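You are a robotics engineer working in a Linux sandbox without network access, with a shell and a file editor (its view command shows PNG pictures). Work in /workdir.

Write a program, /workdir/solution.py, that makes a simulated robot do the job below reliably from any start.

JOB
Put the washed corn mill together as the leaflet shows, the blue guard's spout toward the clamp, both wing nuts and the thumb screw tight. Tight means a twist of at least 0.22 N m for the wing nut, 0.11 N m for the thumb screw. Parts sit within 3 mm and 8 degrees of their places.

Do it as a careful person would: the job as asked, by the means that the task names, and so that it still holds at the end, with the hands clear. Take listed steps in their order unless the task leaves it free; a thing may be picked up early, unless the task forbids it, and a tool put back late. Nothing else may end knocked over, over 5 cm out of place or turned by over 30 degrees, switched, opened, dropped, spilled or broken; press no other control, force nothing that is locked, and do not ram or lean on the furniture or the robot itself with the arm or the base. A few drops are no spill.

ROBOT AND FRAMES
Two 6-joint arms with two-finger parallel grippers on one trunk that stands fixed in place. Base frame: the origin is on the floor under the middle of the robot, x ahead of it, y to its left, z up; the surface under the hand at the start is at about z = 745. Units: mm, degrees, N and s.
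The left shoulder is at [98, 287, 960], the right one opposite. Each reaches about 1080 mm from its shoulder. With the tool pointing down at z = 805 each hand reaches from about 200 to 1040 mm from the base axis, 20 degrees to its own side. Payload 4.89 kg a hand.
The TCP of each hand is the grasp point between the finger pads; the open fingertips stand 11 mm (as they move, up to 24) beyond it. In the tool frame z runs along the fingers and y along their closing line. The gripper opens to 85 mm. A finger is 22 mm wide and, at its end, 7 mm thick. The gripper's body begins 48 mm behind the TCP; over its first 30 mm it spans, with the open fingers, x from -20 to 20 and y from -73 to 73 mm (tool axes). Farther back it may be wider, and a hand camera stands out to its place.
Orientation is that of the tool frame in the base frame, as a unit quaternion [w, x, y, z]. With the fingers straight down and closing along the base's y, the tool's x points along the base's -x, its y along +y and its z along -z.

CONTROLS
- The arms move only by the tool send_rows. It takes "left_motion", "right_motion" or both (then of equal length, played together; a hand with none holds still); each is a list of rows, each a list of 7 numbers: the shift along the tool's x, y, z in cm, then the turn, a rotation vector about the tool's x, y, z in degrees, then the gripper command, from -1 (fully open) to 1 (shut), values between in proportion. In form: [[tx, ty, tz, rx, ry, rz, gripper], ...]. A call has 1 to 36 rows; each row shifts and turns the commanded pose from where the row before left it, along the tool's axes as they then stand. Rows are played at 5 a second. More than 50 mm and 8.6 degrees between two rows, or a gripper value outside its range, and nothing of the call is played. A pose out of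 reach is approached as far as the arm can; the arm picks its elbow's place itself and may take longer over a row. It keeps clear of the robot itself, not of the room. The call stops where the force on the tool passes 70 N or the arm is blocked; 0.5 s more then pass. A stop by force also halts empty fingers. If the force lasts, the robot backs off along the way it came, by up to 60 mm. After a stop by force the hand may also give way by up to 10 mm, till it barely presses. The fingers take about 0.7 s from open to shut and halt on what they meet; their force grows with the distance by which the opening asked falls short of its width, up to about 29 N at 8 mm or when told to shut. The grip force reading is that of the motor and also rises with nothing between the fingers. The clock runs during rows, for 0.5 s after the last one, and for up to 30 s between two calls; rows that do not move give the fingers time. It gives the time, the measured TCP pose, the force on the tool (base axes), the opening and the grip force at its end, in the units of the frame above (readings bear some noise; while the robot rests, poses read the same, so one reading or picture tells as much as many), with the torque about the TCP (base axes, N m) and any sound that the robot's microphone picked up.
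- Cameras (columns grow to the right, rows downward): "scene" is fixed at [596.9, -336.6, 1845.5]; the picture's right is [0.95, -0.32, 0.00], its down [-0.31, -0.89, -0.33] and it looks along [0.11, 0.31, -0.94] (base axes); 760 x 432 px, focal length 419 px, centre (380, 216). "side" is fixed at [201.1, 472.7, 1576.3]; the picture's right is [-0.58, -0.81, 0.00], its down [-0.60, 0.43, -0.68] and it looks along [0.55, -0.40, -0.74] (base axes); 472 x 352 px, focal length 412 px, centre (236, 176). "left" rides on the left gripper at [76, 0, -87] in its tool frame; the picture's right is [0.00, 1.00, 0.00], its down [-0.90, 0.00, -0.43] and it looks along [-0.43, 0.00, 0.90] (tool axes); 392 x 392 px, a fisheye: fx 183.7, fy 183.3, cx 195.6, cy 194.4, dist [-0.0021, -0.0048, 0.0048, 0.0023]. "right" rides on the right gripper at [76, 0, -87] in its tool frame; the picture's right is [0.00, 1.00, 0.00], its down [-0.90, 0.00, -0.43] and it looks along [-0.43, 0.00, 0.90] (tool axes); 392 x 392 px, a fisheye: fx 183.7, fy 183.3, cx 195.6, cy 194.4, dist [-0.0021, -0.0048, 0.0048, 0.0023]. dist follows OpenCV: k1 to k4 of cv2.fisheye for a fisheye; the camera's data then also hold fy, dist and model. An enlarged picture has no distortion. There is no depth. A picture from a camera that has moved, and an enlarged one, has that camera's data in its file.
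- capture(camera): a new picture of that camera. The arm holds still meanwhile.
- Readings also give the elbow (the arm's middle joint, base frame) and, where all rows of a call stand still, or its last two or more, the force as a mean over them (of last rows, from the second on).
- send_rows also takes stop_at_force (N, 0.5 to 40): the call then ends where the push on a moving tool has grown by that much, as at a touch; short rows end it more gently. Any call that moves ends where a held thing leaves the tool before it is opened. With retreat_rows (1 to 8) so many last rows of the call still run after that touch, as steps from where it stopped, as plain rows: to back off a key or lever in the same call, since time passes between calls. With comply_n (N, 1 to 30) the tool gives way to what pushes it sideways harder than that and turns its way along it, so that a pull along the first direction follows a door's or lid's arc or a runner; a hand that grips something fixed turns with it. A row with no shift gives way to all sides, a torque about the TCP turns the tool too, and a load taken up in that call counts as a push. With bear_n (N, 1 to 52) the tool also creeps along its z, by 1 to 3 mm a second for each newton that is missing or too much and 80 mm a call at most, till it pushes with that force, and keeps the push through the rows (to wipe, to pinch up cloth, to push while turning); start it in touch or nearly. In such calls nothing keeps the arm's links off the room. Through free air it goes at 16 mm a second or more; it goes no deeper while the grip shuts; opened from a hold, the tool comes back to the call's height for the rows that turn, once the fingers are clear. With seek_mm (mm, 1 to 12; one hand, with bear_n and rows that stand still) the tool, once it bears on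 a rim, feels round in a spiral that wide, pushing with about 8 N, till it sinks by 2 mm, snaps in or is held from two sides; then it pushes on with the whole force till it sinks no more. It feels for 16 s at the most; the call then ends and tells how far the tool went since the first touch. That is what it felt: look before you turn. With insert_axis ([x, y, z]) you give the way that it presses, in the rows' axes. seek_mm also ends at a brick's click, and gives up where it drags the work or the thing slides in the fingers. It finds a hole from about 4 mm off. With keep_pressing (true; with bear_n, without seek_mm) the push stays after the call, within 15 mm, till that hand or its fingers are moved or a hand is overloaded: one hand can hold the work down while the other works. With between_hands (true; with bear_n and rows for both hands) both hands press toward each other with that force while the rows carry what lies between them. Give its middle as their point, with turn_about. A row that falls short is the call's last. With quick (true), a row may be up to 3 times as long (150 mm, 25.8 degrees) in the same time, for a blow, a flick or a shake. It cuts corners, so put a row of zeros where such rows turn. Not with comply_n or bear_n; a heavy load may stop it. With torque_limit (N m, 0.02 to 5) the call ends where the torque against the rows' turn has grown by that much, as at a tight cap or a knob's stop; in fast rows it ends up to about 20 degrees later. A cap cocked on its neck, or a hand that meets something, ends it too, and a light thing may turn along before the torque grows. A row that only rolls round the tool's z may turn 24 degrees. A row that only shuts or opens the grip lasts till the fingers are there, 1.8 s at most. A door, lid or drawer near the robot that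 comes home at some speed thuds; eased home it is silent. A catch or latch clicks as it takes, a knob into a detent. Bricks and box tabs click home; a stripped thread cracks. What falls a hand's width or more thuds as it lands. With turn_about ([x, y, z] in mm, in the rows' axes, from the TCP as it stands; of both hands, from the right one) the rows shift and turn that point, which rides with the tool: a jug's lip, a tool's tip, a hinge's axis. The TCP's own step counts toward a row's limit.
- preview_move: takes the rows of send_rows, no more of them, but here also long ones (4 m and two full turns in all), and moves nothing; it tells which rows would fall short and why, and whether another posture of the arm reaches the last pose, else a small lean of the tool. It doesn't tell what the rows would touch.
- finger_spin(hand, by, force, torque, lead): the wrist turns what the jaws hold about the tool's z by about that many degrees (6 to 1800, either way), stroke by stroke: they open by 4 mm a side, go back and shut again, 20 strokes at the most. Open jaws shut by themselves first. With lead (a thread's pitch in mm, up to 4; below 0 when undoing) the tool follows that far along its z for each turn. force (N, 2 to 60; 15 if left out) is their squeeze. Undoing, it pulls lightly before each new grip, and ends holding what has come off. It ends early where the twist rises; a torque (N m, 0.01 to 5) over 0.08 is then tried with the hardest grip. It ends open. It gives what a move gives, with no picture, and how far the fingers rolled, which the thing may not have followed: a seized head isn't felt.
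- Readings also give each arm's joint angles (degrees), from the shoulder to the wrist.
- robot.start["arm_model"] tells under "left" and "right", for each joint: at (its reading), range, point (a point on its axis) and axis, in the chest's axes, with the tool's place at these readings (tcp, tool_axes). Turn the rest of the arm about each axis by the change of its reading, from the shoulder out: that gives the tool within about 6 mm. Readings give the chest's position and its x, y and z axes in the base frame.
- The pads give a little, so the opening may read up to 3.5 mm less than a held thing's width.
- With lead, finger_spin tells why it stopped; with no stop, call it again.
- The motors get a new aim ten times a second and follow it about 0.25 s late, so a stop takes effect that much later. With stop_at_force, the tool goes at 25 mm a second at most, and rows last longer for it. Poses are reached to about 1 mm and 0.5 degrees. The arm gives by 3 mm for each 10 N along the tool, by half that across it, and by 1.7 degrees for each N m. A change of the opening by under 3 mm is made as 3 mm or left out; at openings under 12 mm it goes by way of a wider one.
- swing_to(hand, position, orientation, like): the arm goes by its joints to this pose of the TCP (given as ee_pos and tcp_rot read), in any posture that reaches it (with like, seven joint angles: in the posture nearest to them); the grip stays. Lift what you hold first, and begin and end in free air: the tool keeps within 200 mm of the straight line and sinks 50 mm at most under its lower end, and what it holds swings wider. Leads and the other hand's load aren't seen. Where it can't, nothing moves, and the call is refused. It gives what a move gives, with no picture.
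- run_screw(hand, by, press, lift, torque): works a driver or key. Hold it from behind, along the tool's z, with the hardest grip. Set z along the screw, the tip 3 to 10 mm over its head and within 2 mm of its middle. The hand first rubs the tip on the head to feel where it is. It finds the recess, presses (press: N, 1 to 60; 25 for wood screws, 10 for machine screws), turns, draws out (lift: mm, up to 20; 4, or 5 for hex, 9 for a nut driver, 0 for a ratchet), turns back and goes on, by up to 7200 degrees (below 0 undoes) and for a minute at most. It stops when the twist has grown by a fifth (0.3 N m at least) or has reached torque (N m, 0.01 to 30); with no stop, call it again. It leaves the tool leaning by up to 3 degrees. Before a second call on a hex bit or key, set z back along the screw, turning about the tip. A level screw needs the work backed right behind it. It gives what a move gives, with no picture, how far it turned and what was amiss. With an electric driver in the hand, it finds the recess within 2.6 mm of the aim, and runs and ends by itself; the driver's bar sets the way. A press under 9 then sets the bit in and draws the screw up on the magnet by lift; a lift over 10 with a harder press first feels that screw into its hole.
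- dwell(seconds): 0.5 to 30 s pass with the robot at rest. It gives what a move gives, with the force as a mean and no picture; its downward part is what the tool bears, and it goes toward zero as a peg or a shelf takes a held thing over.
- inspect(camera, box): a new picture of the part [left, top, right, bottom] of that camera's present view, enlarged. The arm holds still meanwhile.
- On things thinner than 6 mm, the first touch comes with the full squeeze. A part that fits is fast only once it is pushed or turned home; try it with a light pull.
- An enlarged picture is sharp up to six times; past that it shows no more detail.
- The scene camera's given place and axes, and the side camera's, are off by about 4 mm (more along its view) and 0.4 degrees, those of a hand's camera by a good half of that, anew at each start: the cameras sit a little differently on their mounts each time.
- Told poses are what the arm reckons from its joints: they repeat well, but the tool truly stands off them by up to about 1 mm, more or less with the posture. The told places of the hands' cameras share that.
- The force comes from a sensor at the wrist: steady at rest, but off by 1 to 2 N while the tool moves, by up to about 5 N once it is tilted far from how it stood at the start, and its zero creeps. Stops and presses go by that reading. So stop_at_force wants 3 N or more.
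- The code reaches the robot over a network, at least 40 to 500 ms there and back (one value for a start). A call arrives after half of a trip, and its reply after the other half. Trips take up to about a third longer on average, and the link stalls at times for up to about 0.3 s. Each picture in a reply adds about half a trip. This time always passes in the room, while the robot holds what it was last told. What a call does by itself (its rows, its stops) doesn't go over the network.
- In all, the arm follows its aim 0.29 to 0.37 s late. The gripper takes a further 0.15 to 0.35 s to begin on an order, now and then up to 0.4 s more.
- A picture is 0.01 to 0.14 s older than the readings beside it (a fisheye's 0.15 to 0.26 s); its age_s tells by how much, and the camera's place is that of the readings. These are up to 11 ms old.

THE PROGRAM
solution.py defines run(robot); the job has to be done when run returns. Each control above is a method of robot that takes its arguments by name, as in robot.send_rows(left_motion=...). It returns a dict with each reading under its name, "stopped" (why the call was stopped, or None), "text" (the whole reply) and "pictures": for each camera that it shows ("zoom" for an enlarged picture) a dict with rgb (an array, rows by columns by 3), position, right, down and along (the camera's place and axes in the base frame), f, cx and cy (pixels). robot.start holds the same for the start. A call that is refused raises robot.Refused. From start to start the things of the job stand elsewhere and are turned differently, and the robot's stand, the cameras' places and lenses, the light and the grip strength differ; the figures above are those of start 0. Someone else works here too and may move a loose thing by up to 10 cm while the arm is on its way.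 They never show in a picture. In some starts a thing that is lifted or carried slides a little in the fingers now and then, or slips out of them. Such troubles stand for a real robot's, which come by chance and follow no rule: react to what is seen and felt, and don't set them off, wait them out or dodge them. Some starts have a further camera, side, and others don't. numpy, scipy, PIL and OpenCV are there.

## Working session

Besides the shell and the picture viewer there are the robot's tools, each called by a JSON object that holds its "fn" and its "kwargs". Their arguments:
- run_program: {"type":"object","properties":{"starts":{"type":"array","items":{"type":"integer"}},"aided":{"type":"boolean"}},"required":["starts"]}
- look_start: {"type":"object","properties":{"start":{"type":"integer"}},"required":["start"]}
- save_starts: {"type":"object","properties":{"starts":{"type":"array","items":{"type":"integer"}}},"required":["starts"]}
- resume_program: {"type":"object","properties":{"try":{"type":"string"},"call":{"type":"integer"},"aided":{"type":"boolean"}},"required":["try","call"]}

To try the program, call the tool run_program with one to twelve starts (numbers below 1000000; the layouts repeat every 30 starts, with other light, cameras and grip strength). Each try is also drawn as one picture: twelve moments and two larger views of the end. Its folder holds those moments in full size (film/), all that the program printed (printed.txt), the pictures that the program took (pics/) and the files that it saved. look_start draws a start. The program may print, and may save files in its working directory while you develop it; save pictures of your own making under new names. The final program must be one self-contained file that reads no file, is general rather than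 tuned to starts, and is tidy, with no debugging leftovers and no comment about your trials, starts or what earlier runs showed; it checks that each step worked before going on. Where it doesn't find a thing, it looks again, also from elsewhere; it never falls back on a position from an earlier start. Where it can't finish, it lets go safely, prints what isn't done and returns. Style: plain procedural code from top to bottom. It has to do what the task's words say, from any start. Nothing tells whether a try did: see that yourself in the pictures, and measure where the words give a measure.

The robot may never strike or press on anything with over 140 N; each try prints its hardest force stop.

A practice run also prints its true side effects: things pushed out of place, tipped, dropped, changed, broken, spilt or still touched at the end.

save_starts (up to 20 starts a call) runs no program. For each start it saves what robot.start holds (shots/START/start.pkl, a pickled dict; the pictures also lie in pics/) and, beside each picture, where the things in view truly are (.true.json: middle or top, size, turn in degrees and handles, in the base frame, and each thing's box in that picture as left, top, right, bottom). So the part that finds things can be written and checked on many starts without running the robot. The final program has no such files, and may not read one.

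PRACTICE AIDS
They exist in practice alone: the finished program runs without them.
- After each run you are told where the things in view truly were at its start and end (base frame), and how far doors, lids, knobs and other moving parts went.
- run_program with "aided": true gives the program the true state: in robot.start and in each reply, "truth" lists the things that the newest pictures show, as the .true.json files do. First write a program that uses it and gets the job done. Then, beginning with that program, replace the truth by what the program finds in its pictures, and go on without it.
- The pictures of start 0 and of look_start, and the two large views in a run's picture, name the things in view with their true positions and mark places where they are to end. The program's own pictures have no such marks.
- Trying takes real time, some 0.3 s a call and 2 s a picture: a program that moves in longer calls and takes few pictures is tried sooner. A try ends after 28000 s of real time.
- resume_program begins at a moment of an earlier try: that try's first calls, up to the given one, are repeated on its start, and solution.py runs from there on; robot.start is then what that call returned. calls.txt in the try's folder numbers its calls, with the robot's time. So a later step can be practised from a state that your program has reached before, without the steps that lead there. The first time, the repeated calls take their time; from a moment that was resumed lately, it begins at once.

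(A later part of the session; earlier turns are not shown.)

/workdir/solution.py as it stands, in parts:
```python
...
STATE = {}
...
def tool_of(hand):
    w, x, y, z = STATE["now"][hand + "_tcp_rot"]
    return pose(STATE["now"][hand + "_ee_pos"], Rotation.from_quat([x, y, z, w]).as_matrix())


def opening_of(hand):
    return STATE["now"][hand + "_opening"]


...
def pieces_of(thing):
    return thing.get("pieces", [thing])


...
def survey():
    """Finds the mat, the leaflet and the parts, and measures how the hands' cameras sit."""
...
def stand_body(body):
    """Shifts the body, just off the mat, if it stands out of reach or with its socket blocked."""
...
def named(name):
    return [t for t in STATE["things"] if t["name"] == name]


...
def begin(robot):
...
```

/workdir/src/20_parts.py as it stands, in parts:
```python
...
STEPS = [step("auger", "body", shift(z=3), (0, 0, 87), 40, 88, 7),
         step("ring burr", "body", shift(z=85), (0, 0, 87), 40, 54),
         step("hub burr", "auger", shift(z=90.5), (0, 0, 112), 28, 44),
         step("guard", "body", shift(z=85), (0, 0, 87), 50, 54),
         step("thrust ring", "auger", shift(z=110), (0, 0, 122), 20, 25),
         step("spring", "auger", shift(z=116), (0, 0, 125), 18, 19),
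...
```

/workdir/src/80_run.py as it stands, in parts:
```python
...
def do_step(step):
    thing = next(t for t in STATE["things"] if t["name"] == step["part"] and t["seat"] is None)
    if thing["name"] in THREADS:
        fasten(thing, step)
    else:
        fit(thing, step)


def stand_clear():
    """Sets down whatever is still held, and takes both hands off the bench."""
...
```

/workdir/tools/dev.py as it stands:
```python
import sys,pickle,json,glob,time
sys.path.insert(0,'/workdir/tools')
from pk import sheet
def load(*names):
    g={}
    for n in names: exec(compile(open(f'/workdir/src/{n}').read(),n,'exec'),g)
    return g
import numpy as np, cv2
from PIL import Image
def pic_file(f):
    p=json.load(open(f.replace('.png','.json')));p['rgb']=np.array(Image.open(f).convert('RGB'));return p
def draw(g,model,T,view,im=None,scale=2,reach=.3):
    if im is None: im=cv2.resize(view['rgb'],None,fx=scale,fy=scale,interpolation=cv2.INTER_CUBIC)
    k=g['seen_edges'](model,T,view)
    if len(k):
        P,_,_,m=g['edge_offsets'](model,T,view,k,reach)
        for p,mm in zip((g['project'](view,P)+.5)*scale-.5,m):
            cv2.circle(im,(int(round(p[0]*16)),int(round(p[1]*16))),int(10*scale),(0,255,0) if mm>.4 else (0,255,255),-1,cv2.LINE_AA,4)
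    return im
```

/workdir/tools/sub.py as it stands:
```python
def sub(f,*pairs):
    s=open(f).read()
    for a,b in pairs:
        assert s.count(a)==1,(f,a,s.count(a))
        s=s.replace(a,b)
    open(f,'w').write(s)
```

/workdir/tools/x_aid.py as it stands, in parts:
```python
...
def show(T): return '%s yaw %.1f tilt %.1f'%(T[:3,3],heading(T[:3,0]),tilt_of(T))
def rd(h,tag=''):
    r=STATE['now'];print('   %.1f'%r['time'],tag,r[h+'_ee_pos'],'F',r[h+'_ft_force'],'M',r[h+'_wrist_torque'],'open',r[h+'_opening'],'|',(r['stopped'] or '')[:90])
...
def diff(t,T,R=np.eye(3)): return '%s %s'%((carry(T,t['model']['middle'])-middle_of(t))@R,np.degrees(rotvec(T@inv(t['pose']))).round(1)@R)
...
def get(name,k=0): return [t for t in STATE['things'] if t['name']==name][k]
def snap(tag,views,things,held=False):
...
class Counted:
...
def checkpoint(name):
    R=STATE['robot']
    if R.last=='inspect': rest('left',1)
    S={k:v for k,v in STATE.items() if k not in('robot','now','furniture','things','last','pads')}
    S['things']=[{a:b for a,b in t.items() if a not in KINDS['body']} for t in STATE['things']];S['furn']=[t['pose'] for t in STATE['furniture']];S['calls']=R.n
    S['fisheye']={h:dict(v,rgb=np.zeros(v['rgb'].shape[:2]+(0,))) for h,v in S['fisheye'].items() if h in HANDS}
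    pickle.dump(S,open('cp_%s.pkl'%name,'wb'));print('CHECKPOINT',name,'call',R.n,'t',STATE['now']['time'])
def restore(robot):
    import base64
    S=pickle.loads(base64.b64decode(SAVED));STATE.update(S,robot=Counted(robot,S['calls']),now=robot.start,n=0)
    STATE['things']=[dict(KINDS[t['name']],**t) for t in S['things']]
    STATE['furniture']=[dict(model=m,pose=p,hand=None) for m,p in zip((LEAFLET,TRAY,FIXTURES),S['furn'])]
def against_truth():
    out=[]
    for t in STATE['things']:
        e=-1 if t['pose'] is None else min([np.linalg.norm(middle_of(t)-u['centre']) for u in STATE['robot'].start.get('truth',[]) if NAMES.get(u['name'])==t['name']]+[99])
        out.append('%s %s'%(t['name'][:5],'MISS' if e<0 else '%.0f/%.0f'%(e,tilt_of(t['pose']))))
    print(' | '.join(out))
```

```bash
cd /workdir; cat src/70_steps.py src/75_threads.py src/80_run.py; cat tools/x_aid.py tools/build.py
```

```text
# ---------------------------------------------------------------- fitting a part

# Tries for a part that lands on a rim: mm along the line of sight, across it, and round the part's edge.
PROBES = [(0, 0, 0), (1.6, 0, 0), (-1.6, 0, 0), (0, 0, 1.5), (0, 0, -1.5), (3.2, 0, 0), (-3.2, 0, 0),
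          (0, 1.5, 0), (0, -1.5, 0), (4.8, 0, 0), (-4.8, 0, 0), (0, 0, 4), (0, 0, -4)]
PLAIN = 0.42  # the share of its edges that shows a part among those of the mill


def place_mill(T):
    """Notes a new pose of the body, and of all that is fitted to it."""
    named("body")["pose"] = T
    for thing in STATE["things"]:
        if thing["seat"] is not None:
            thing["pose"] = T @ thing["seat"]


def locate_mill():
    body = named("body")
    locate(body, nearer_hand(middle_of(body)))
    place_mill(body["pose"])


def seat_of(step):
    return named(step["mate"])["pose"] @ step["seat"]


def bring(thing, step):
    """Brings a part to just before its seat; gives the plan, or None."""
    def onward(part, hands):
        fits = dict(thing, fold=24) if thing["name"] in THREADS else thing
        way = (step["lead"] - step["drop"] + 12) * seat_of(step)[:3, 2]
        return plan_move(part, alike(fits, seat_of(step) @ shift(z=step["drop"])), 0, way, hands)

    for _ in range(3):
        plan = fetch(thing, onward)
        grip, plan["variant"] = thing["grip"], inv(seat_of(step) @ shift(z=step["drop"])) @ plan["goal"]
        if not travel(plan["hand"], seat_of(step) @ shift(z=step["lead"] + 12) @ plan["variant"] @ inv(grip)):
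            return None
        if in_hand(thing) and thing["grip"] is grip:
            return plan
    return None


def insert(thing, step, plan, seat):
    """Slides a held part onto its seat, feeling for the way in; tells whether it got there."""
    hand, clear = plan["hand"], shift(z=step["lead"] + 3)
    along = unit(carry(inv(seat), (tool_of(hand) @ STATE["lens"][hand])[:3, 3]) * [1, 1, 0])
    keyed = thing["fold"] < 24 and thing["name"] not in THREADS
    for k, (ahead, aside, around) in enumerate(p for p in PROBES if keyed or not p[2]):
        if k % 4 == 1 and not in_hand(thing):
            return False
        place = seat @ pose(ahead * along + aside * np.cross(Z, along))
        hold = turn(Z, np.degrees(around / thing["model"]["radius"])) @ plan["variant"] @ inv(thing["grip"])
        if not glide(hand, place @ clear @ hold):
            return False
        trim(hand)
        glide(hand, place @ shift(z=step["drop"] or -1.5) @ hold, 1.6, stop_at_force=5)
        height = carry(inv(seat) @ thing["pose"] @ inv(plan["variant"]), (0, 0, 0))[2]
        trace("probe", hand, k, height)
        if not thing["hand"] or height < step["drop"] + 3:
            return bool(thing["hand"])
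        glide(hand, pose((step["lead"] + 3 - height) * seat[:3, 2]) @ STATE["aim"][hand], 10)
    return False


def seated(thing, seat, hand):
    """Looks how a part has come to lie; tells whether that is on its seat, a pose in the body's frame."""
    body, middle = named("body"), thing["model"]["middle"]
    thing.update(pose=body["pose"] @ seat, seat=None)
    part = patch(thing, (0, 0, 112), 28) if thing["name"] == "auger" else dict(thing, pieces=[thing])
    views = look_at(hand, part, 2, tool_of(hand), spare=55)
    if len(views) < 2:
        return False
    T = refine(body["model"], body["pose"], covered(views, body), CLOSING_IN, FLAT[:, [0, 1, 3]])
    length, share = agreement(body["model"], T, covered(views, body))
    trace("mill", body, T, length, share)
    if length > 150 and share > PLAIN:
        place_mill(T)
    seat, hidden = body["pose"] @ seat, covered(views, part)
    starts = [seat @ shift(z=z) @ turn(Z, a) for z in range(0, 25, 3) for a in range(-36, 49, 12)]
    starts.sort(key=lambda T: -agreement(part["model"], T, hidden, 1.0)[0])
    fits = [track(dict(part, pose=T), views) for T in (seat, *starts[:2])]
    if max(share for _, share in fits) < PLAIN:
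        fits += [track(dict(part, pose=seat @ shift(z=z) @ about(middle, turn(axis, 20))), views, off=8)
                 for z in (6, 20) for axis in (X, Y, -X, -Y)]
    T, share = max(fits, key=lambda result: result[1])
    trace("check", part, views, T, share, inv(seat) @ T)
    if share < PLAIN:
        search(thing)
        return False
    thing["pose"], off = T, inv(seat) @ T
    if (abs(off[2, 3]) > 2.8 or np.linalg.norm(off[:2, 3]) > 3.5 or tilt_of(off) > 7.5
            or thing["fold"] == 1 and abs(heading(off[:3, 0])) > 5):
        return False
    thing["seat"] = inv(body["pose"]) @ seat @ turn(Z, heading(off[:3, 0]))
    place_mill(body["pose"])
    return True


def press_hopper(hand):
    """Pushes the hopper's rim with the sides of the fingers till its shoulder meets the socket."""
    body = named("body")["pose"]
    poses = body @ shift(150, 0, 50) @ turn(Z, [0, 180]) @ DOWN @ shift(z=-finger_tip(70))
    before = poses[np.argmax(slack(hand, poses))]
    set_fingers(hand, 70)
    if travel(hand, shift(z=60) @ before):
        if glide(hand, before, 5, stop_at_force=6):
            glide(hand, pose(-12.5 * body[:3, 0]) @ before, 0.8, stop_at_force=13)
            glide(hand, before, 2)
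        glide(hand, shift(z=60) @ STATE["aim"][hand])


def fit(thing, step):
    """Puts a part on its seat, and makes sure that it is there."""
    blind = False
    for _ in range(6):
        plan = bring(thing, step)
        mate = patch(named(step["mate"]), step["focus"], step["radius"])
        aimed_well = plan is not None and (centre(plan["hand"], mate, step["radius"] > 25) or blind)
        if aimed_well and insert(thing, step, plan, mate["pose"] @ step["seat"]):
            let_go(plan["hand"], plan["wide_there"])
            if thing["name"] == "hopper":
                press_hopper(plan["hand"])
        elif thing["hand"]:
            set_down(thing)
            locate_mill()
            blind = plan is not None and not aimed_well
            continue
        elif np.linalg.norm((middle_of(thing) - seat_of(step)[:3, 3])[:2]) > 70:
            continue
        seat = inv(named("body")["pose"]) @ seat_of(step) @ (UPRIGHT if plan is None else plan["variant"])
        if seated(thing, seat, nearer_hand(middle_of(thing)) if plan is None else plan["hand"]):
            return
    raise RuntimeError(f"the {thing['name']} would not go on")
# ---------------------------------------------------------------- tightening


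def roll(hand, degrees, step, sink=0.0, **options):
    """Turns the tool about its axis while it sinks along it."""
    share = np.linspace(0, 1, int(abs(degrees) / step) + 2)[1:]
    return play(hand, list(STATE["aim"][hand] @ turn(Z, degrees * share) @ pose(sink * share[:, None] * Z)), **options)


def twist_of(hand):
    return STATE["now"][hand + "_wrist_torque"][2]


def run_down(hand, thread, strokes):
    """Turns what stands between the fingers by half turns; tells whether it came tight.

    It is pressed lightly at first, and turned slowly near the end, in small steps once it resists."""
    level, idle = STATE["aim"][hand][2, 3], [twist_of(hand)]
    for stroke in range(strokes + 6):
        set_fingers(hand, 0)
        if abs(opening_of(hand) - thread["width"]) > 3.5:
            return False
        twists, wary = [0], 0
        for _ in range(50):
            left = joints(hand, STATE["aim"][hand])[5] + 90
            if left < (-60 if wary > 0 else 1):
                break
            if wary > 0:
                free = roll(hand, 3, 4)
            elif stroke < strokes - 4:
                free = roll(hand, left, 23, PITCH / 2 + 1, torque_limit=0.15)
            else:
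                free = roll(hand, left, 6, PITCH / 2, torque_limit=0.13)
            twists.append(twist_of(hand) - np.median(idle))
            wary = 4 if not free or twists[-1] > 0.09 else wary - 1
            if min(twists[-2:]) > thread["twist"]:
                trace("tight", stroke, strokes, np.array(twists), np.median(idle))
                return True
        trace("stroke", hand, stroke, twists)
        set_fingers(hand, thread["wide"])
        roll(hand, -180, 23, STATE["aim"][hand][2, 3] - level)
        idle.append(twist_of(hand))
    return False


def tighten(thing, home):
    """Takes a nut or screw from above and runs it down to its home, a pose in the body's frame."""
    thread = THREADS[thing["name"]]
    rise = (inv(named("body")["pose"] @ home) @ thing["pose"])[2, 3]
    tips = thread["tips"] - min(rise, 8)

    def grasp_poses():
        level = pose(thing["pose"][:3, 3]) @ turn(Z, heading(thing["pose"][:3, 0]) + np.array([0, 180]))
        return level @ shift(z=tips + finger_tip(thread["width"])) @ DOWN

    hand = max(HANDS, key=lambda hand: reach_over(hand, grasp_poses()[0, :3, 3] + BACK_OFF * Z))
    k = np.argmin(np.abs(joints(hand, grasp_poses())[:, 5] - 20))
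    set_fingers(hand, thread["wide"])
    tight = False
    if travel(hand, shift(z=BACK_OFF) @ grasp_poses()[k]):
        if centre(hand, thing) and glide(hand, grasp_poses()[k], 5, stop_at_force=8):
            tight = run_down(hand, thread, max(int(2 * rise / PITCH), 0))
        let_go(hand, thread["wide"])
    else:
        locate_mill()
    yaw = heading((inv(named("body")["pose"]) @ tool_of(hand))[:3, 0])
    return seated(thing, home @ turn(Z, yaw), hand) and tight


def fasten(thing, step):
    """Puts a nut or screw on its thread and makes it tight."""
    for attempt in range(4):
        home = inv(named("body")["pose"]) @ seat_of(step)
        home = shift(*home[:2, 3], THREADS[thing["name"]]["home"])
        if attempt == 0 or np.linalg.norm((middle_of(thing) - seat_of(step)[:3, 3])[:2]) > 5:
            fit(thing, step)
        if tighten(thing, home):
            return
    raise RuntimeError(f"the {thing['name']} would not come tight")
# ---------------------------------------------------------------- the job


def begin(robot):
    start = robot.start
    STATE.clear()
    STATE.update(robot=robot, now=start, pads={}, parked=set(), grip=dict.fromkeys(HANDS, -1.0),
                 mount=dict.fromkeys([*HANDS, "scene"], np.eye(4)), fisheye=start["pictures"])
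    STATE["mat colour"] = {}
    STATE["aim"] = {hand: tool_of(hand) for hand in HANDS}
    STATE["lens"] = {hand: inv(tool_of(hand)) @ make_view(start["pictures"][hand], hand)["told"] for hand in HANDS}
    STATE["things"] = [{**kind, "name": name, "pose": None, "hand": None, "seat": None, "not at": [], "tried": []}
                       for name, kind in KINDS.items() for _ in range(2 if name in PAIRS else 1)]
    ahead = shift(850, 0, TABLE_TOP + MAT_THICK)
    furnish(ahead, ahead @ shift(250), TALLEST)


def do_step(step):
    thing = next(t for t in STATE["things"] if t["name"] == step["part"] and t["seat"] is None)
    if thing["name"] in THREADS:
        fasten(thing, step)
    else:
        fit(thing, step)


def stand_clear():
    """Sets down whatever is still held, and takes both hands off the bench."""
    for hand in HANDS:
        if held_by(hand):
            set_down(held_by(hand))
    for hand in HANDS:
        if held_by(hand) is None:
            park(hand)


def run(robot):
    begin(robot)
    steps = list(STEPS)
    try:
        survey()
        stand_body(named("body"))
        while steps:
            do_step(steps[0])
            print("Fitted:", steps.pop(0)["part"])
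    except (RuntimeError, robot.Refused) as trouble:
        print(f"Stopped: {trouble}. Not done:", ", ".join(step["part"] for step in steps))
    stand_clear()
# ---- practice harness
import pickle, time
np.set_printoptions(precision=2, suppress=True, linewidth=200)
NAMES={'mill body':'body','auger':'auger','ring burr':'ring burr','hub burr':'hub burr','meal guard':'guard','thrust ring':'thrust ring','mill spring':'spring','thrust cup':'cup','spacer sleeve':'sleeve','mill yoke':'yoke','fibre washer':'washer','wing nut':'wing nut','mill hopper':'hopper'}
def show(T): return '%s yaw %.1f tilt %.1f'%(T[:3,3],heading(T[:3,0]),tilt_of(T))
def rd(h,tag=''):
    r=STATE['now'];print('   %.1f'%r['time'],tag,r[h+'_ee_pos'],'F',r[h+'_ft_force'],'M',r[h+'_wrist_torque'],'open',r[h+'_opening'],'|',(r['stopped'] or '')[:90])
def txt():
    t=' / '.join(l for l in STATE['now']['text'].split('\n') if not l.startswith(('left_','right_','chest','time','left joints allow','right joints allow')))
    if t: print('      TEXT',t)
def diff(t,T,R=np.eye(3)): return '%s %s'%((carry(T,t['model']['middle'])-middle_of(t))@R,np.degrees(rotvec(T@inv(t['pose']))).round(1)@R)
def trace(tag,*a):
    t='%6.1f %-7s'%(STATE['now']['time'],tag)
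    if tag in('locate','before','target','check'):
        th,V,T,s=a;print(t,th['name'],show(T),'moved',diff(th,T),'share %.2f'%s,len(V));snap(tag+' '+th['name'],V,[dict(th,pose=T,pieces=pieces_of(th),load=th)])
    elif tag=='held':
        th,V,T,S,sh=a;R=tool_of(th['hand'])[:3,:3];print(t,diff(th,T,R),'shown',diff(dict(th,pose=T),S,R),'%.2f'%sh);snap(tag,V,[dict(th,pose=T,pieces=[th])],True)
    elif tag=='slid':
        th,V,B,T,sh,sl=a;R=tool_of(th['hand'])[:3,:3]
        if sl or sh<SEEN or STATE.get('loud'): print(t,diff(dict(th,pose=B),T,R),'%.2f'%sh,sl);snap(tag,V,[dict(th,pose=T,pieces=[th])],True)
    elif tag=='plan':
        th,p=a;print(t,th['name'],p and '%s pick %s place %s wide %.0f %.0f cost %.1f'%(p['hand'],show(th['pose']@p['hold']),show(p['goal']@p['hold']),p['wide'],p['wide_there'],p['cost']))
    elif tag=='option':
        if len(a[0]['mistakes'])==1: print(t,'tilt %.0f length %.0f share %.2f'%(tilt_of(a[1]),a[2],a[3]))
    elif tag=='furniture': pass
    elif tag=='merit':
        th,T,sc,sh,al=a
        if STATE.get('loud'): print(t,th['name'],show(pose(carry(T,th['model']['middle']),T[:3,:3])),'score %.2f share %.2f aloft %.1f'%(sc,sh,al))
    elif tag in('overview','scanned'):
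        pickle.dump(dict(views=[{k:v for k,v in w.items() if k not in('tone','colours','distances')} for w in a[0]],mount=STATE['mount'],bench=STATE['bench'],leaflet=STATE['furniture'][0]['pose'],body=STATE['things'][0]['pose'],truth=STATE['robot'].start.get('truth')),open(tag+'.pkl','wb'))
        print(t,'bench',show(STATE['bench']),'leaflet',show(inv(STATE['bench'])@STATE['furniture'][0]['pose']))
    elif tag=='shut': rd(a[0],'shut off %s want %.1f'%(a[1],a[2]))
    else: print(t,*a)
def begin_aided(robot):
    s=robot.start
    STATE.update(robot=Counted(robot),now=s,mount={h:np.eye(4) for h in HANDS},pads={},parked=set(),things=[],grip={h:-1.0 for h in HANDS},fisheye={h:s['pictures'][h] for h in HANDS})
    STATE['aim']={h:tool_of(h) for h in HANDS}
    STATE['lens']={h:inv(tool_of(h))@make_view(s['pictures'][h],h)['told'] for h in HANDS}
    for t in s['truth']:
        if t['name'] in NAMES:
            k=KINDS[NAMES[t['name']]];R=turn(Z,t['yaw'])
            if t['name']=='mill hopper':R=turn(X,91)
            if t['name']=='auger' and t['tilt']>45:R=turn(Z,t['yaw']-90)@turn(Y,90)
            STATE['things'].append(dict(k,**{'not at':[]},name=NAMES[t['name']],hand=None,pose=pose(t['centre'])@R@pose(-k['model']['middle'])))
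    w=max([t for t in STATE['things'] if t['name']=='washer'],key=lambda t:t['pose'][1,3])
    B=STATE['bench']=pose([w['pose'][0,3]+110,w['pose'][1,3]-270,754])
    STATE['furniture']=[dict(model=m,pose=p,hand=None) for m,p in ((LEAFLET,B@shift(185,-25,-9)),(FIXTURES,B),(TRAY,B))]
def get(name,k=0): return [t for t in STATE['things'] if t['name']==name][k]
def snap(tag,views,things,held=False):
    ims=[]
    for v in views:
        im=v['rgb'].copy()
        for t in things:
            w=v if held else covered([v],t)[0];k=seen_edges(t['model'],t['pose'],w)
            if len(k):
                P,_,_,m=edge_offsets(t['model'],t['pose'],w,k,.3)
                for p,mm in zip(project(w,P)[::2],m[::2]): cv2.circle(im,(int(round(p[0]*16)),int(round(p[1]*16))),9,(0,255,0) if mm>.4 else (0,255,255),-1,cv2.LINE_AA,4)
        cv2.putText(im,'%.0f '%STATE['now']['time']+tag,(3,385),0,.45,(255,255,0),1);ims.append(im)
    for im in ims:
        STATE['n']=STATE.get('n',0)+1;cv2.imwrite('snap%03d.jpg'%STATE['n'],im[...,::-1])
class Counted:
    def __init__(s,robot,n=0): s.robot=robot;s.n=n;s.start=robot.start;s.Refused=robot.Refused;s.last=None
    def __getattr__(s,k):
        f=getattr(s.robot,k)
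        def call(**a):
            s.n+=1;s.last=k;r=f(**a)
            if r.get('stopped') and 'stop_at_force' not in a: print('   call',s.n,'STOPPED',r['stopped'][:200])
            return r
        return call
def checkpoint(name):
    R=STATE['robot']
    if R.last=='inspect': rest('left',1)
    S={k:v for k,v in STATE.items() if k not in('robot','now','furniture','things','last','pads')}
    S['things']=[{a:b for a,b in t.items() if a not in KINDS['body']} for t in STATE['things']];S['furn']=[t['pose'] for t in STATE['furniture']];S['calls']=R.n
    S['fisheye']={h:dict(v,rgb=np.zeros(v['rgb'].shape[:2]+(0,))) for h,v in S['fisheye'].items() if h in HANDS}
    pickle.dump(S,open('cp_%s.pkl'%name,'wb'));print('CHECKPOINT',name,'call',R.n,'t',STATE['now']['time'])
def restore(robot):
    import base64
    S=pickle.loads(base64.b64decode(SAVED));STATE.update(S,robot=Counted(robot,S['calls']),now=robot.start,n=0)
    STATE['things']=[dict(KINDS[t['name']],**t) for t in S['things']]
    STATE['furniture']=[dict(model=m,pose=p,hand=None) for m,p in zip((LEAFLET,TRAY,FIXTURES),S['furn'])]
def against_truth():
    out=[]
    for t in STATE['things']:
        e=-1 if t['pose'] is None else min([np.linalg.norm(middle_of(t)-u['centre']) for u in STATE['robot'].start.get('truth',[]) if NAMES.get(u['name'])==t['name']]+[99])
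        out.append('%s %s'%(t['name'][:5],'MISS' if e<0 else '%.0f/%.0f'%(e,tilt_of(t['pose']))))
    print(' | '.join(out))
import sys,glob,base64,pickle
args=sys.argv[1:];tail=''
for a in [a for a in args if a.endswith('.pkl')]:
    args.remove(a);b=open(a,'rb').read();tail='\nSAVED=%r\n'%base64.b64encode(b);print('resume at call',pickle.loads(b)['calls'])
files=sorted(glob.glob('/workdir/src/*.py'))+args
open('/workdir/solution.py','w').write('\n\n'.join(open(f).read() for f in files)+tail)
```

```bash
cd /workdir; cat tools/mock.py tools/off.py tools/sub.py tools/snaps.py; ls tmp | tr '\n' ' '; cat py; ls runs | tail -5; ls runs/033_start9
```

```text
from dev import *
import glob,os
def world(extra=('tools/x_aid.py',)):
    g={}
    for f in sorted(glob.glob('/workdir/src/*.py'))+['/workdir/'+e for e in extra]: exec(compile(open(f).read(),f,'exec'),g)
    return g
class Mock:
    Refused=Exception
    def __init__(s,g,start):
        from truth import truth
        s.g=g;s.start=pickle.load(open(f'/workdir/shots/{start}/start.pkl','rb'));s.start['truth']=truth(start);s.r=dict(s.start)
    def send_rows(s,**k):
        g=s.g;R=g['Rotation'];r=s.r=dict(s.r,stopped=None)
        for h in g['HANDS']:
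            if h+'_motion' in k:
                w,x,y,z=r[h+'_tcp_rot'];T=g['pose'](r[h+'_ee_pos'],R.from_quat([x,y,z,w]).as_matrix())
                for row in k[h+'_motion']:
                    assert np.linalg.norm(row[:3])<=5 and (np.linalg.norm(row[3:6])<=8.6 or (np.linalg.norm(row[:5])<1e-3 and abs(row[5])<=24)),row
                    T=T@g['pose'](np.array(row[:3])*10)@g['spin'](np.radians(row[3:6]));r['time']+=.2
                x,y,z,w=R.from_matrix(T[:3,:3]).as_quat();r[h+'_tcp_rot']=[w,x,y,z];r[h+'_ee_pos']=list(T[:3,3]);r[h+'_opening']=42.6*(1-row[6])
        r['time']+=.7;return r
# offline: load src + harness with a checkpoint
import glob,pickle,sys
exec('\n\n'.join(open(f).read() for f in sorted(glob.glob('/workdir/src/*.py'))+['/workdir/tools/x_aid.py']))
def put_tool(h,T,opening=None):
    q=Rotation.from_matrix(T[:3,:3]).as_quat();STATE['now'][h+'_ee_pos']=T[:3,3].tolist();STATE['now'][h+'_tcp_rot']=[q[3],*q[:3]];STATE['aim'][h]=T
    if opening is not None: STATE['now'][h+'_opening']=opening
def load_cp(f):
    S=pickle.load(open(f,'rb'));STATE.clear();STATE.update(S,now={'time':0})
    STATE['things']=[dict(KINDS[t['name']],**t) for t in S['things']]
    STATE['furniture']=[dict(model=m,pose=p,hand=None) for m,p in zip((LEAFLET,TRAY,FIXTURES),S['furn'])]
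    for h in HANDS: put_tool(h,STATE['aim'][h],(1-STATE['grip'][h])/2*OPEN)
def sub(f,*pairs):
    s=open(f).read()
    for a,b in pairs:
        assert s.count(a)==1,(f,a,s.count(a))
        s=s.replace(a,b)
    open(f,'w').write(s)
import sys,glob
from PIL import Image
run,a,b=sys.argv[1],int(sys.argv[2]),int(sys.argv[3]);cols=int(sys.argv[4]) if len(sys.argv)>4 else 5;sc=float(sys.argv[5]) if len(sys.argv)>5 else .8
d=glob.glob('/workdir/runs/%s*'%run)[0]
fs=[f for f in sorted(glob.glob(d+'/snap*.jpg')) if a<=int(f[-7:-4])<=b];n=int(392*sc)
M=Image.new('RGB',(n*min(cols,len(fs)),n*((len(fs)+cols-1)//cols)))
for k,f in enumerate(fs): M.paste(Image.open(f).resize((n,n),Image.LANCZOS),(k%cols*n,k//cols*n))
M.save('/workdir/tmp/a.png');print(len(fs),'of',len(glob.glob(d+'/snap*.jpg')))
a.png aug.pkl b.png body.pkl c.png col.pkl d1.py d2.py d3.py d4.py d5.py e1.py e2.py e3.py e3lib.py e4.py e4lib.py e5.py e6.py e7.py e7lib.py f0.py f1.py f2.log f2.py f3.py f4.py f5.py f6.py found0.pkl found1.pkl found10.pkl found11.pkl found12.pkl found13.pkl found16.pkl found17.pkl found19.pkl found2.pkl found3.pkl found4.pkl found5.pkl found6.pkl found7.pkl found8.pkl found9.pkl furn.pkl mount.pkl o1.txt o2.txt prof s.py v.py v2.py v3.py v4.py v5.py v6.py v7.py v8.py #!/bin/bash
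OMP_NUM_THREADS=1 OPENBLAS_NUM_THREADS=1 PYTHONPATH=$PYTHONPATH:/workdir/tools exec python3 "$@"
029_start9
030_start9
031_start9
032_start9
033_start9
calls.txt
film
film.png
pics
printed.txt
snap001.jpg
snap002.jpg
snap003.jpg
snap004.jpg
snap005.jpg
snap006.jpg
solution.py
```

```bash
cd /workdir; cat > tmp/s.py <<'EOF'
from sub import sub
sub('tools/x_aid.py',
("""    if tag in('locate','before','target','check'):
        th,V,T,s=a;print(t,th['name'],show(T),'moved',diff(th,T),'share %.2f'%s,len(V));snap(tag+' '+th['name'],V,[dict(th,pose=T,pieces=pieces_of(th),load=th)])
""","""    if tag in('locate','centre','check'):
        th,V,T,s=a[:4];print(t,th['name'],show(T) if tag=='locate' else '','off '+show(a[4]) if tag=='check' else 'moved '+diff(th,T),'share %.2f'%s,len(V),'snap',STATE.get('n',0)+1);snap(tag+' '+th['name'],V,[dict(th,pose=T,pieces=pieces_of(th),load=th)])
    elif tag=='mill':
        th,T,l,s=a;print(t,diff(th,T),'%.0f %.2f'%(l,s))
    elif tag=='probe': rd(a[0],'probe %d height %.1f'%a[1:])
    elif tag=='stroke': print(t,a[1],'z %.1f'%tool_of(a[0])[2,3],'open',opening_of(a[0]),np.array(a[2][1:]))
"""))
EOF
./py tmp/s.py
cat > tools/x_run.py <<'EOF'
def carry_on(first):
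    try:
        for k in range(first,len(STEPS)):
            if k>first or 'SAVED' not in globals(): checkpoint('%02d'%k)
            do_step(STEPS[k]);print('%6.1f FITTED'%STATE['now']['time'],k,STEPS[k]['part'])
    except (RuntimeError,STATE['robot'].Refused) as e: print('STOPPED',repr(e))
    stand_clear()
def summary():
    for l in LOG: real_print(l)
real_print=print;LOG=[];FULL=[]
def print(*a):
    l=' '.join(str(x) for x in a);FULL.append(l);open('log.txt','a').write(l+'\n')
    if 'STOPPED' in l and 'torque' not in l and 'twist' not in l or 'MISS' in l: LOG.append(l[:200])
def run(robot):
    import traceback
    try:
        if 'SAVED' in globals():
            restore(robot);first=sum(t['seat'] is not None for t in STATE['things'])
        else:
            begin(Counted(robot));survey();against_truth();checkpoint('survey');first=0
        if first==0: stand_body(named('body'))
        carry_on(first)
    except Exception:
        print('STOPPED');LOG.append(traceback.format_exc());print(LOG[-1])
    summary();real_print('fitted',sum(t['seat'] is not None for t in STATE['things']),'picks',[len(t['tried']) for t in STATE['things']],'t',STATE['now']['time'],'calls',STATE['robot'].n)
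EOF
./py tools/build.py tools/x_aid.py tools/x_run.py; ./py -m pyflakes solution.py 2>&1 | head; ./py -c "
import time;t=time.time();import solution;print(time.time()-t)"
```

```text
python3.13: No module named pyflakes
1.2759859561920166
```

```bash
cd /workdir; cat > tools/lint.py <<'EOF'
import sys,symtable,builtins,ast
f=sys.argv[1] if len(sys.argv)>1 else 'solution.py'
src=open(f).read();top=symtable.symtable(src,f,'exec')
defined={s.get_name() for s in top.get_symbols() if s.is_assigned() or s.is_imported() or s.is_namespace()}
used=set()
def walk(t):
    for s in t.get_symbols():
        if s.is_referenced() and (s.is_global() or t is top):
            used.add(s.get_name())
            if s.get_name() not in defined and not hasattr(builtins,s.get_name()): print('undefined',s.get_name(),'in',t.get_name())
        if t is not top and s.is_local() and not s.is_referenced() and not s.get_name().startswith(('_','.')) and not any(s.get_name() in [q.get_name() for q in c.get_symbols()] for c in t.get_children()): print('unused local',s.get_name(),'in',t.get_name())
    for c in t.get_children(): walk(c)
walk(top)
print('unused globals',sorted(defined-used))
print('long lines',[i+1 for i,l in enumerate(src.split('\n')) if len(l)>125][:30])
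EOF
./py tools/lint.py
```

```text
unused local normal in make_model
unused local wing in wing_nut_solids
unused local edges in edge_distances
unused local across in edge_distances
unused local grid in edge_offsets
unused local skip in obstacles
unused local a in by_joints
unused local b in by_joints
unused local thing in covered
unused local near in covered
unused local side in worth
unused local here in look_at
unused local share in calibrate
unused local points in mat_colour
unused local point in grasps
unused local tree in free_rests
unused local pads in in_hand
unused local thing in lambda
unused local hands in lambda
unused local middle in seated
unused local name in get
undefined SAVED in restore
unused globals ['SHIFTS', 'SIDEWAYS', 'begin_aided', 'get', 'ndimage', 'run', 'time', 'txt']
long lines [849, 969, 1214, 1236, 1816, 1819, 1821, 1823, 1827, 1833, 1836, 1838, 1844, 1846, 1852, 1860, 1873, 1890, 1901, 1930]
```

{"fn": "run_program", "kwargs": {"starts": [9,3]}}

```text
start 9: the program ran to its end; ended at 1572 s after 830 calls; force stops 0; side effects: none; picture: runs/034_start9/film.png
truly, at the start (base frame, mm): mill body middle [836.0, -21.0, 826.0], turned -1.0 degrees; auger middle [827.0, -159.0, 769.0], turned 107.0 degrees; ring burr middle [902.0, 385.0, 758.0], turned -49.0 degrees; hub burr middle [884.0, 271.0, 763.0], turned -89.0 degrees; meal guard middle [896.0, 177.0, 765.0], turned -179.0 degrees; thrust ring middle [1017.0, -357.0, 757.0], turned 140.0 degrees; mill spring middle [963.0, -390.0, 761.0], turned -28.0 degrees; thrust cup middle [1067.0, -337.0, 760.0], turned 158.0 degrees; mill yoke middle [1048.0, 377.0, 779.0], turned -13.0 degrees; spacer sleeve middle [828.0, 398.0, 769.0], turned -30.0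 degrees; fibre washer middle [804.0, 240.0, 766.0], turned -89.0 degrees; spacer sleeve middle [831.0, 340.0, 769.0], turned 156.0 degrees; fibre washer middle [805.0, 180.0, 766.0], turned -89.0 degrees; mill hopper middle [837.0, -269.0, 796.0], turned 91.0 degrees; wing nut middle [961.0, 348.0, 764.0], turned -89.0 degrees; wing nut middle [940.0, 244.0, 764.0], turned 76.0 degrees
truly, at the end (base frame, mm): mill body middle [844.0, -35.0, 826.0], turned 153.0 degrees; auger middle [801.0, -13.0, 824.0], turned -75.0 degrees; ring burr middle [801.0, -12.0, 843.0], turned -87.0 degrees; hub burr middle [800.0, -13.0, 857.0], turned -75.0 degrees; meal guard middle [809.0, -19.0, 850.0], turned 151.0 degrees; thrust ring middle [800.0, -14.0, 870.0], turned 159.0 degrees; mill spring middle [800.0, -14.0, 880.0], turned -7.0 degrees; thrust cup middle [800.0, -13.0, 893.0], turned 169.0 degrees; mill yoke middle [801.0, -14.0, 894.0], turned -27.0 degrees; spacer sleeve middle [765.0, -82.0, 854.0], turned -50.0 degrees; fibre washer middle [766.0, -82.0, 881.0], turned -101.0 degrees; spacer sleeve middle [837.0, 57.0, 854.0], turned 149.0 degrees; mill hopper middle [838.0, -269.0, 796.0], turned 91.0 degrees; wing nut middle [766.0, -82.0, 893.0], turned 132.0 degrees; wing nut middle [837.0, 57.0, 893.0], turned -34.0 degrees; thumb screw middle [1087.0, 120.0, 753.0], turned -31.0 degrees
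STOPPED RuntimeError('no hold was found on the thumb screw')
fitted 14 picks [1, 0, 1, 2, 1, 1, 1, 1, 1, 1, 1, 1, 1, 1, 1, 1, 1] t 1572.0 calls 830

start 3: the program ran to its end; ended at 1875 s after 876 calls; force stops 0; side effects: none; picture: runs/034_start3/film.png
truly, at the start (base frame, mm): mill body middle [782.0, -22.0, 826.0], turned 67.0 degrees; auger middle [870.0, -189.0, 769.0], turned -3.0 degrees; ring burr middle [849.0, 361.0, 758.0], turned -169.0 degrees; hub burr middle [835.0, 260.0, 763.0], turned -90.0 degrees; meal guard middle [845.0, 165.0, 765.0], turned -180.0 degrees; thrust ring middle [948.0, -428.0, 757.0], turned -72.0 degrees; mill spring middle [857.0, -417.0, 761.0], turned 58.0 degrees; thrust cup middle [951.0, -213.0, 760.0], turned 140.0 degrees; mill yoke middle [997.0, 286.0, 777.0], turned -82.0 degrees; spacer sleeve middle [742.0, 360.0, 769.0], turned 87.0 degrees; fibre washer middle [755.0, 230.0, 766.0], turned -90.0 degrees; spacer sleeve middle [713.0, 399.0, 760.0], turned -96.0 degrees; fibre washer middle [755.0, 170.0, 766.0], turned -90.0 degrees; mill hopper middle [780.0, -279.0, 796.0], turned 90.0 degrees; wing nut middle [915.0, 367.0, 764.0], turned -55.0 degrees; wing nut middle [922.0, 193.0, 764.0], turned 3.0 degrees
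truly, at the end (base frame, mm): mill body middle [836.0, -6.0, 826.0], turned 149.0 degrees; auger middle [794.0, 18.0, 824.0], turned 25.0 degrees; ring burr middle [795.0, 18.0, 843.0], turned 149.0 degrees; hub burr middle [794.0, 18.0, 857.0], turned -68.0 degrees; meal guard middle [804.0, 13.0, 850.0], turned 150.0 degrees; thrust ring middle [794.0, 19.0, 870.0], turned -41.0 degrees; mill spring middle [794.0, 18.0, 880.0], turned 93.0 degrees; thrust cup middle [795.0, 18.0, 893.0], turned 166.0 degrees; mill yoke middle [795.0, 19.0, 894.0], turned -30.0 degrees; spacer sleeve middle [755.0, -49.0, 854.0], turned 82.0 degrees; fibre washer middle [756.0, -49.0, 881.0], turned -117.0 degrees; spacer sleeve middle [835.0, 85.0, 854.0], turned -140.0 degrees; mill hopper middle [725.0, 60.0, 807.0], turned 34.0 degrees; wing nut middle [755.0, -49.0, 893.0], turned -53.0 degrees; wing nut middle [835.0, 85.0, 893.0], turned -36.0 degrees; thumb screw middle [795.0, 19.0, 925.0], turned 94.0 degrees
   call 250 STOPPED stopped in row 2 (left hand): the held thing left the tool; the commanded pose is now the measured one
fitted 16 picks [1, 1, 1, 2, 2, 1, 1, 1, 1, 1, 3, 1, 1, 1, 1, 1, 1] t 1874.6 calls 876
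```

```bash
cd /workdir; sed -n '/CHECKPOINT 12/,$p' runs/034_start9/log.txt | cut -c1-230
```

```text
CHECKPOINT 12 call 487 t 916.2
 926.4 locate  wing nut [960.48 346.48 753.43] yaw 90.6 tilt 0.0 moved [ 0.34 -0.13  0.19] [ 0.   0.  -0.4] share 0.72 2 snap 103
 926.4 plan    wing nut left pick [960.48 346.48 779.62] yaw -89.4 tilt 180.0 place [763.69 -83.04 916.88] yaw 151.9 tilt 180.0 wide 39 39 cost 1.8
 930.2 centre  wing nut  moved [-0.1   0.17  0.04] [0. 0. 0.] share 0.70 1 snap 105
   935.6 shut off [-0.05 -0.02  2.16] want 17.0 [960.4, 346.7, 777.5] F [-0.6, -0.6, 1.3] M [0.12, -0.11, -0.01] open 18.0 | 
 935.6 held    [ 0.   -0.19  0.  ] [0.3 0.  0.6] shown [ 0.86  0.   -1.16] [-0.21  0.9   0.  ] 0.79
 943.5 centre  body  moved [ 0.89 -0.55  0.24] [0. 0. 0.] share 0.54 1 snap 107
   950.0 probe 0 height -1.2 [764.0, -83.1, 913.8] F [-3.8, 0.3, 2.3] M [0.1, -0.07, -0.01] open 18.0 | 
 957.4 mill    [-0.01 -0.05 -0.  ] [0.  0.  0.1] 1076 0.49
 957.4 check   wing nut  off [ 0.42  0.13 -0.99] yaw 1.8 tilt 0.0 share 0.67 2 snap 108
 972.1 centre  wing nut  moved [1.13 0.87 0.13] [0. 0. 0.] share 0.71 1 snap 110
 978.9 stroke  0 z 912.2 open 18.0 [0.08]
 988.7 stroke  1 z 911.0 open 18.0 [0.02]
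 999.1 stroke  2 z 911.7 open 18.0 [0.05]
1007.7 stroke  3 z 911.2 open 18.0 [0.04]
1017.7 stroke  4 z 911.2 open 18.0 [0.04]
1026.5 stroke  5 z 911.3 open 18.0 [0.06]
1035.9 stroke  6 z 911.1 open 18.0 [0.03]
1044.9 stroke  7 z 911.3 open 18.0 [0.04]
1053.6 stroke  8 z 911.4 open 18.0 [0.03]
1067.3 stroke  9 z 911.0 open 18.0 [0.03]
1082.0 stroke  10 z 911.9 open 18.0 [0.03]
1096.2 stroke  11 z 912.9 open 18.0 [0.04]
   call 568 STOPPED stopped in row 23 (right hand): the torque grew by the amount asked; the commanded pose is now the measured one
   call 580 STOPPED stopped in row 3 (right hand): the torque grew by the amount asked; the commanded pose is now the measured one
1136.0 tight   12 13 [ 0.   -0.03  0.11  0.11  0.14  0.16  0.14  0.11  0.06  0.04  0.02 -0.01 -0.05  0.16  0.19  0.2   0.24  0.3   0.32  0.35  0.4 ] 0.01
1142.7 mill    [1.1 0.6 0. ] [ 0.   0.  -0.1] 743 0.48
1142.7 check   wing nut  off [-0.06  0.33  1.49] yaw 29.9 tilt 0.0 share 0.60 2 snap 111
1142.7 FITTED 12 wing nut
CHECKPOINT 13 call 596 t 1146.8
1162.6 locate  wing nut [940.17 243.04 753.24] yaw 76.2 tilt 0.0 moved [ 0.07 -0.01  1.05] [ 0.   0.  -0.3] share 0.76 2 snap 113
1162.6 plan    wing nut left pick [940.17 243.04 779.43] yaw -103.8 tilt 180.0 place [838.29  55.14 916.88] yaw 166.9 tilt 180.0 wide 39 39 cost 1.6
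1167.3 centre  wing nut  moved [0.03 0.12 0.03] [0. 0. 0.] share 0.70 1 snap 115
   1172.6 shut off [ 0.13 -0.55  2.05] want 17.0 [940.7, 242.9, 777.4] F [-0.5, -0.5, 3.0] M [0.1, -0.12, -0.01] open 18.0 | 
1172.6 held    [-0.2  -0.25  0.  ] [0.72 0.03 0.71] shown [ 1.01 -0.   -1.42] [-0.2   1.28  0.  ] 0.78
1179.6 centre  body  moved [-1.06 -1.36 -0.18] [0. 0. 0.] share 0.47 1 snap 117
   1184.2 probe 0 height -0.8 [837.2, 54.1, 913.9] F [0.4, 0.3, 2.7] M [0.0, -0.08, -0.01] open 18.0 | 
1191.8 mill    [-0.84 -0.54  0.  ] [0.  0.  0.2] 1097 0.54
1191.8 check   wing nut  off [ 0.26 -0.34 -0.78] yaw 0.9 tilt 0.0 share 0.67 2 snap 118
1198.9 centre  wing nut  moved [-0.54 -0.26 -0.1 ] [0. 0. 0.] share 0.75 1 snap 120
1206.8 stroke  0 z 911.7 open 18.0 [0.]
1215.7 stroke  1 z 910.8 open 18.0 [0.01]
1224.2 stroke  2 z 910.4 open 18.0 [0.02]
1232.6 stroke  3 z 910.9 open 18.0 [0.03]
1241.1 stroke  4 z 911.0 open 18.0 [0.03]
1250.3 stroke  5 z 910.5 open 18.0 [0.02]
1259.2 stroke  6 z 910.8 open 18.0 [0.03]
1267.8 stroke  7 z 911.6 open 18.0 [0.03]
1277.2 stroke  8 z 910.6 open 18.0 [0.02]
1290.3 stroke  9 z 910.6 open 18.0 [0.01]
1306.1 stroke  10 z 911.9 open 18.0 [0.03]
1319.1 stroke  11 z 912.7 open 18.0 [0.05]
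1332.3 mill    [0.84 1.33 0.  ] [0.  0.  1.1] 431 0.53
1332.3 check   wing nut  off [0.12 0.08 1.12] yaw -0.3 tilt 0.0 share 0.65 2 snap 121
1336.8 centre  wing nut  moved [ 0.29 -0.33 -0.05] [0. 0. 0.] share 0.65 1 snap 123
   call 686 STOPPED stopped in row 16 (left hand): the torque grew by the amount asked; the commanded pose is now the measured one
   call 696 STOPPED stopped in row 3 (left hand): the torque grew by the amount asked; the commanded pose is now the measured one
1371.0 tight   0 0 [ 0.   -0.02  0.14  0.15  0.11  0.1   0.09  0.06  0.02 -0.01 -0.02  0.21  0.2   0.23  0.25  0.3   0.31  0.39  0.41] -0.01
1379.0 mill    [-0.83  0.05  0.  ] [ 0.   0.  -0.2] 573 0.56
1379.0 check   wing nut  off [-0.3  -0.19 -0.61] yaw 29.6 tilt 0.0 share 0.63 2 snap 124
1379.0 FITTED 13 wing nut
CHECKPOINT 14 call 712 t 1382.5
1396.2 locate  thumb screw [ 847.04 -368.6   768.12] yaw -14.3 tilt 102.2 moved [ 0.03 -0.65  1.84] [-0.9  0.   0.3] share 0.62 2 snap 126
1396.2 plan    thumb screw right pick [ 833.82 -416.34  776.23] yaw 77.2 tilt 122.8 place [780.87 -19.87 956.16] yaw -162.1 tilt 135.0 wide 53 53 cost 8.1
1400.0 centre  thumb screw  moved [-0.34 -0.27 -0.09] [0. 0. 0.] share 0.66 1 snap 128
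   1405.3 shut off [-0.01  0.25 -0.51] want 31.2 [833.6, -417.1, 776.4] F [0.1, 3.5, 3.0] M [-0.1, 0.12, -0.11] open 32.0 | 
1405.3 held    [ 0.35 -0.17  0.  ] [-6.01 -0.03 -4.77] shown [ 0.96 -0.03 -1.53] [-1.34  0.66 -1.14] 0.74
1407.3 slid    [-1.47  0.21  2.96] [4.06 2.48 3.86] 0.76 True
1414.7 slid    [-0.08 -0.04  0.44] [ 5.9  -0.29  4.82] 0.74 True
1417.1 slid    [ 0.06  0.1  -0.33] [-2.69 -0.07 -2.98] 0.73 True
1419.6 slid    [-0.3   0.11  0.2 ] [5.08 0.26 5.41] 0.73 True
1419.6 plan    thumb screw None
1427.5 locate  body [800.88 -12.91 754.01] yaw 153.0 tilt 0.0 moved [0.64 0.75 0.32] [0.  0.  0.1] share 0.50 2 snap 134
1427.5 slid    [-14.1   -2.12 -12.04] [  7.39 -65.84  -1.26] 0.21 True
1427.5 plan    thumb screw right pick [ 892.8 -201.1  971.4] yaw -152.0 tilt 129.3 place [ 916.9  -399.65  778.89] yaw 41.4 tilt 122.8 wide 85 53 cost 23.2
1457.5 locate  thumb screw [ 958.04 -386.04  759.25] yaw -43.6 tilt 63.6 moved [ -3.24 -11.48   9.14] [-37.5  23.1   9.9] share 0.01 2 snap 137
1528.5 locate  thumb screw [1098.05  138.9   753.02] yaw -31.1 tilt 90.3 moved [-1.42 -1.18 -0.13] [0.3 1.7 0.6] share 0.71 2 snap 139
1528.5 plan    thumb screw None
1534.8 locate  thumb screw [1098.    138.92  752.84] yaw -31.4 tilt 90.4 moved [-0.16  0.1  -0.2 ] [ 0.1  0.  -0.3] share 0.71 2 snap 141
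1534.8 plan    thumb screw None
1539.4 locate  thumb screw [1098.44  138.85  752.51] yaw -31.4 tilt 90.4 moved [ 0.45 -0.09 -0.33] [ 0.  -0.1  0. ] share 0.71 2 snap 143
1539.4 plan    thumb screw None
1543.9 locate  thumb screw [1099.12  138.81  751.94] yaw -30.9 tilt 90.8 moved [ 0.78 -0.09 -0.76] [ 0.4 -0.2  0.3] share 0.68 2 snap 145
1543.9 plan    thumb screw None
1548.3 locate  thumb screw [1098.58  138.53  752.77] yaw -31.9 tilt 90.8 moved [-0.86 -0.09  0.83] [ 0.1  0.2 -0.9] share 0.61 2 snap 147
1548.3 plan    thumb screw None
1552.9 locate  thumb screw [1098.96  138.84  752.41] yaw -31.2 tilt 90.9 moved [ 0.61  0.18 -0.37] [-0.1 -0.2  0.6] share 0.67 2 snap 149
1552.9 plan    thumb screw None
1557.5 locate  thumb screw [1098.57  138.67  752.44] yaw -31.3 tilt 90.4 moved [-0.36 -0.19  0.23] [-0.5  0.1  0.1] share 0.71 2 snap 151
1557.5 plan    thumb screw None
1562.0 locate  thumb screw [1098.46  138.7   752.67] yaw -31.6 tilt 90.7 moved [-0.24  0.11  0.12] [ 0.3  0.  -0.4] share 0.66 2 snap 153
1562.0 plan    thumb screw None
1566.4 locate  thumb screw [1098.34  138.68  752.64] yaw -31.0 tilt 90.4 moved [ 0.09 -0.15  0.05] [-0.3  0.   0.6] share 0.70 2 snap 155
1566.4 plan    thumb screw None
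STOPPED RuntimeError('no hold was found on the thumb screw')
```

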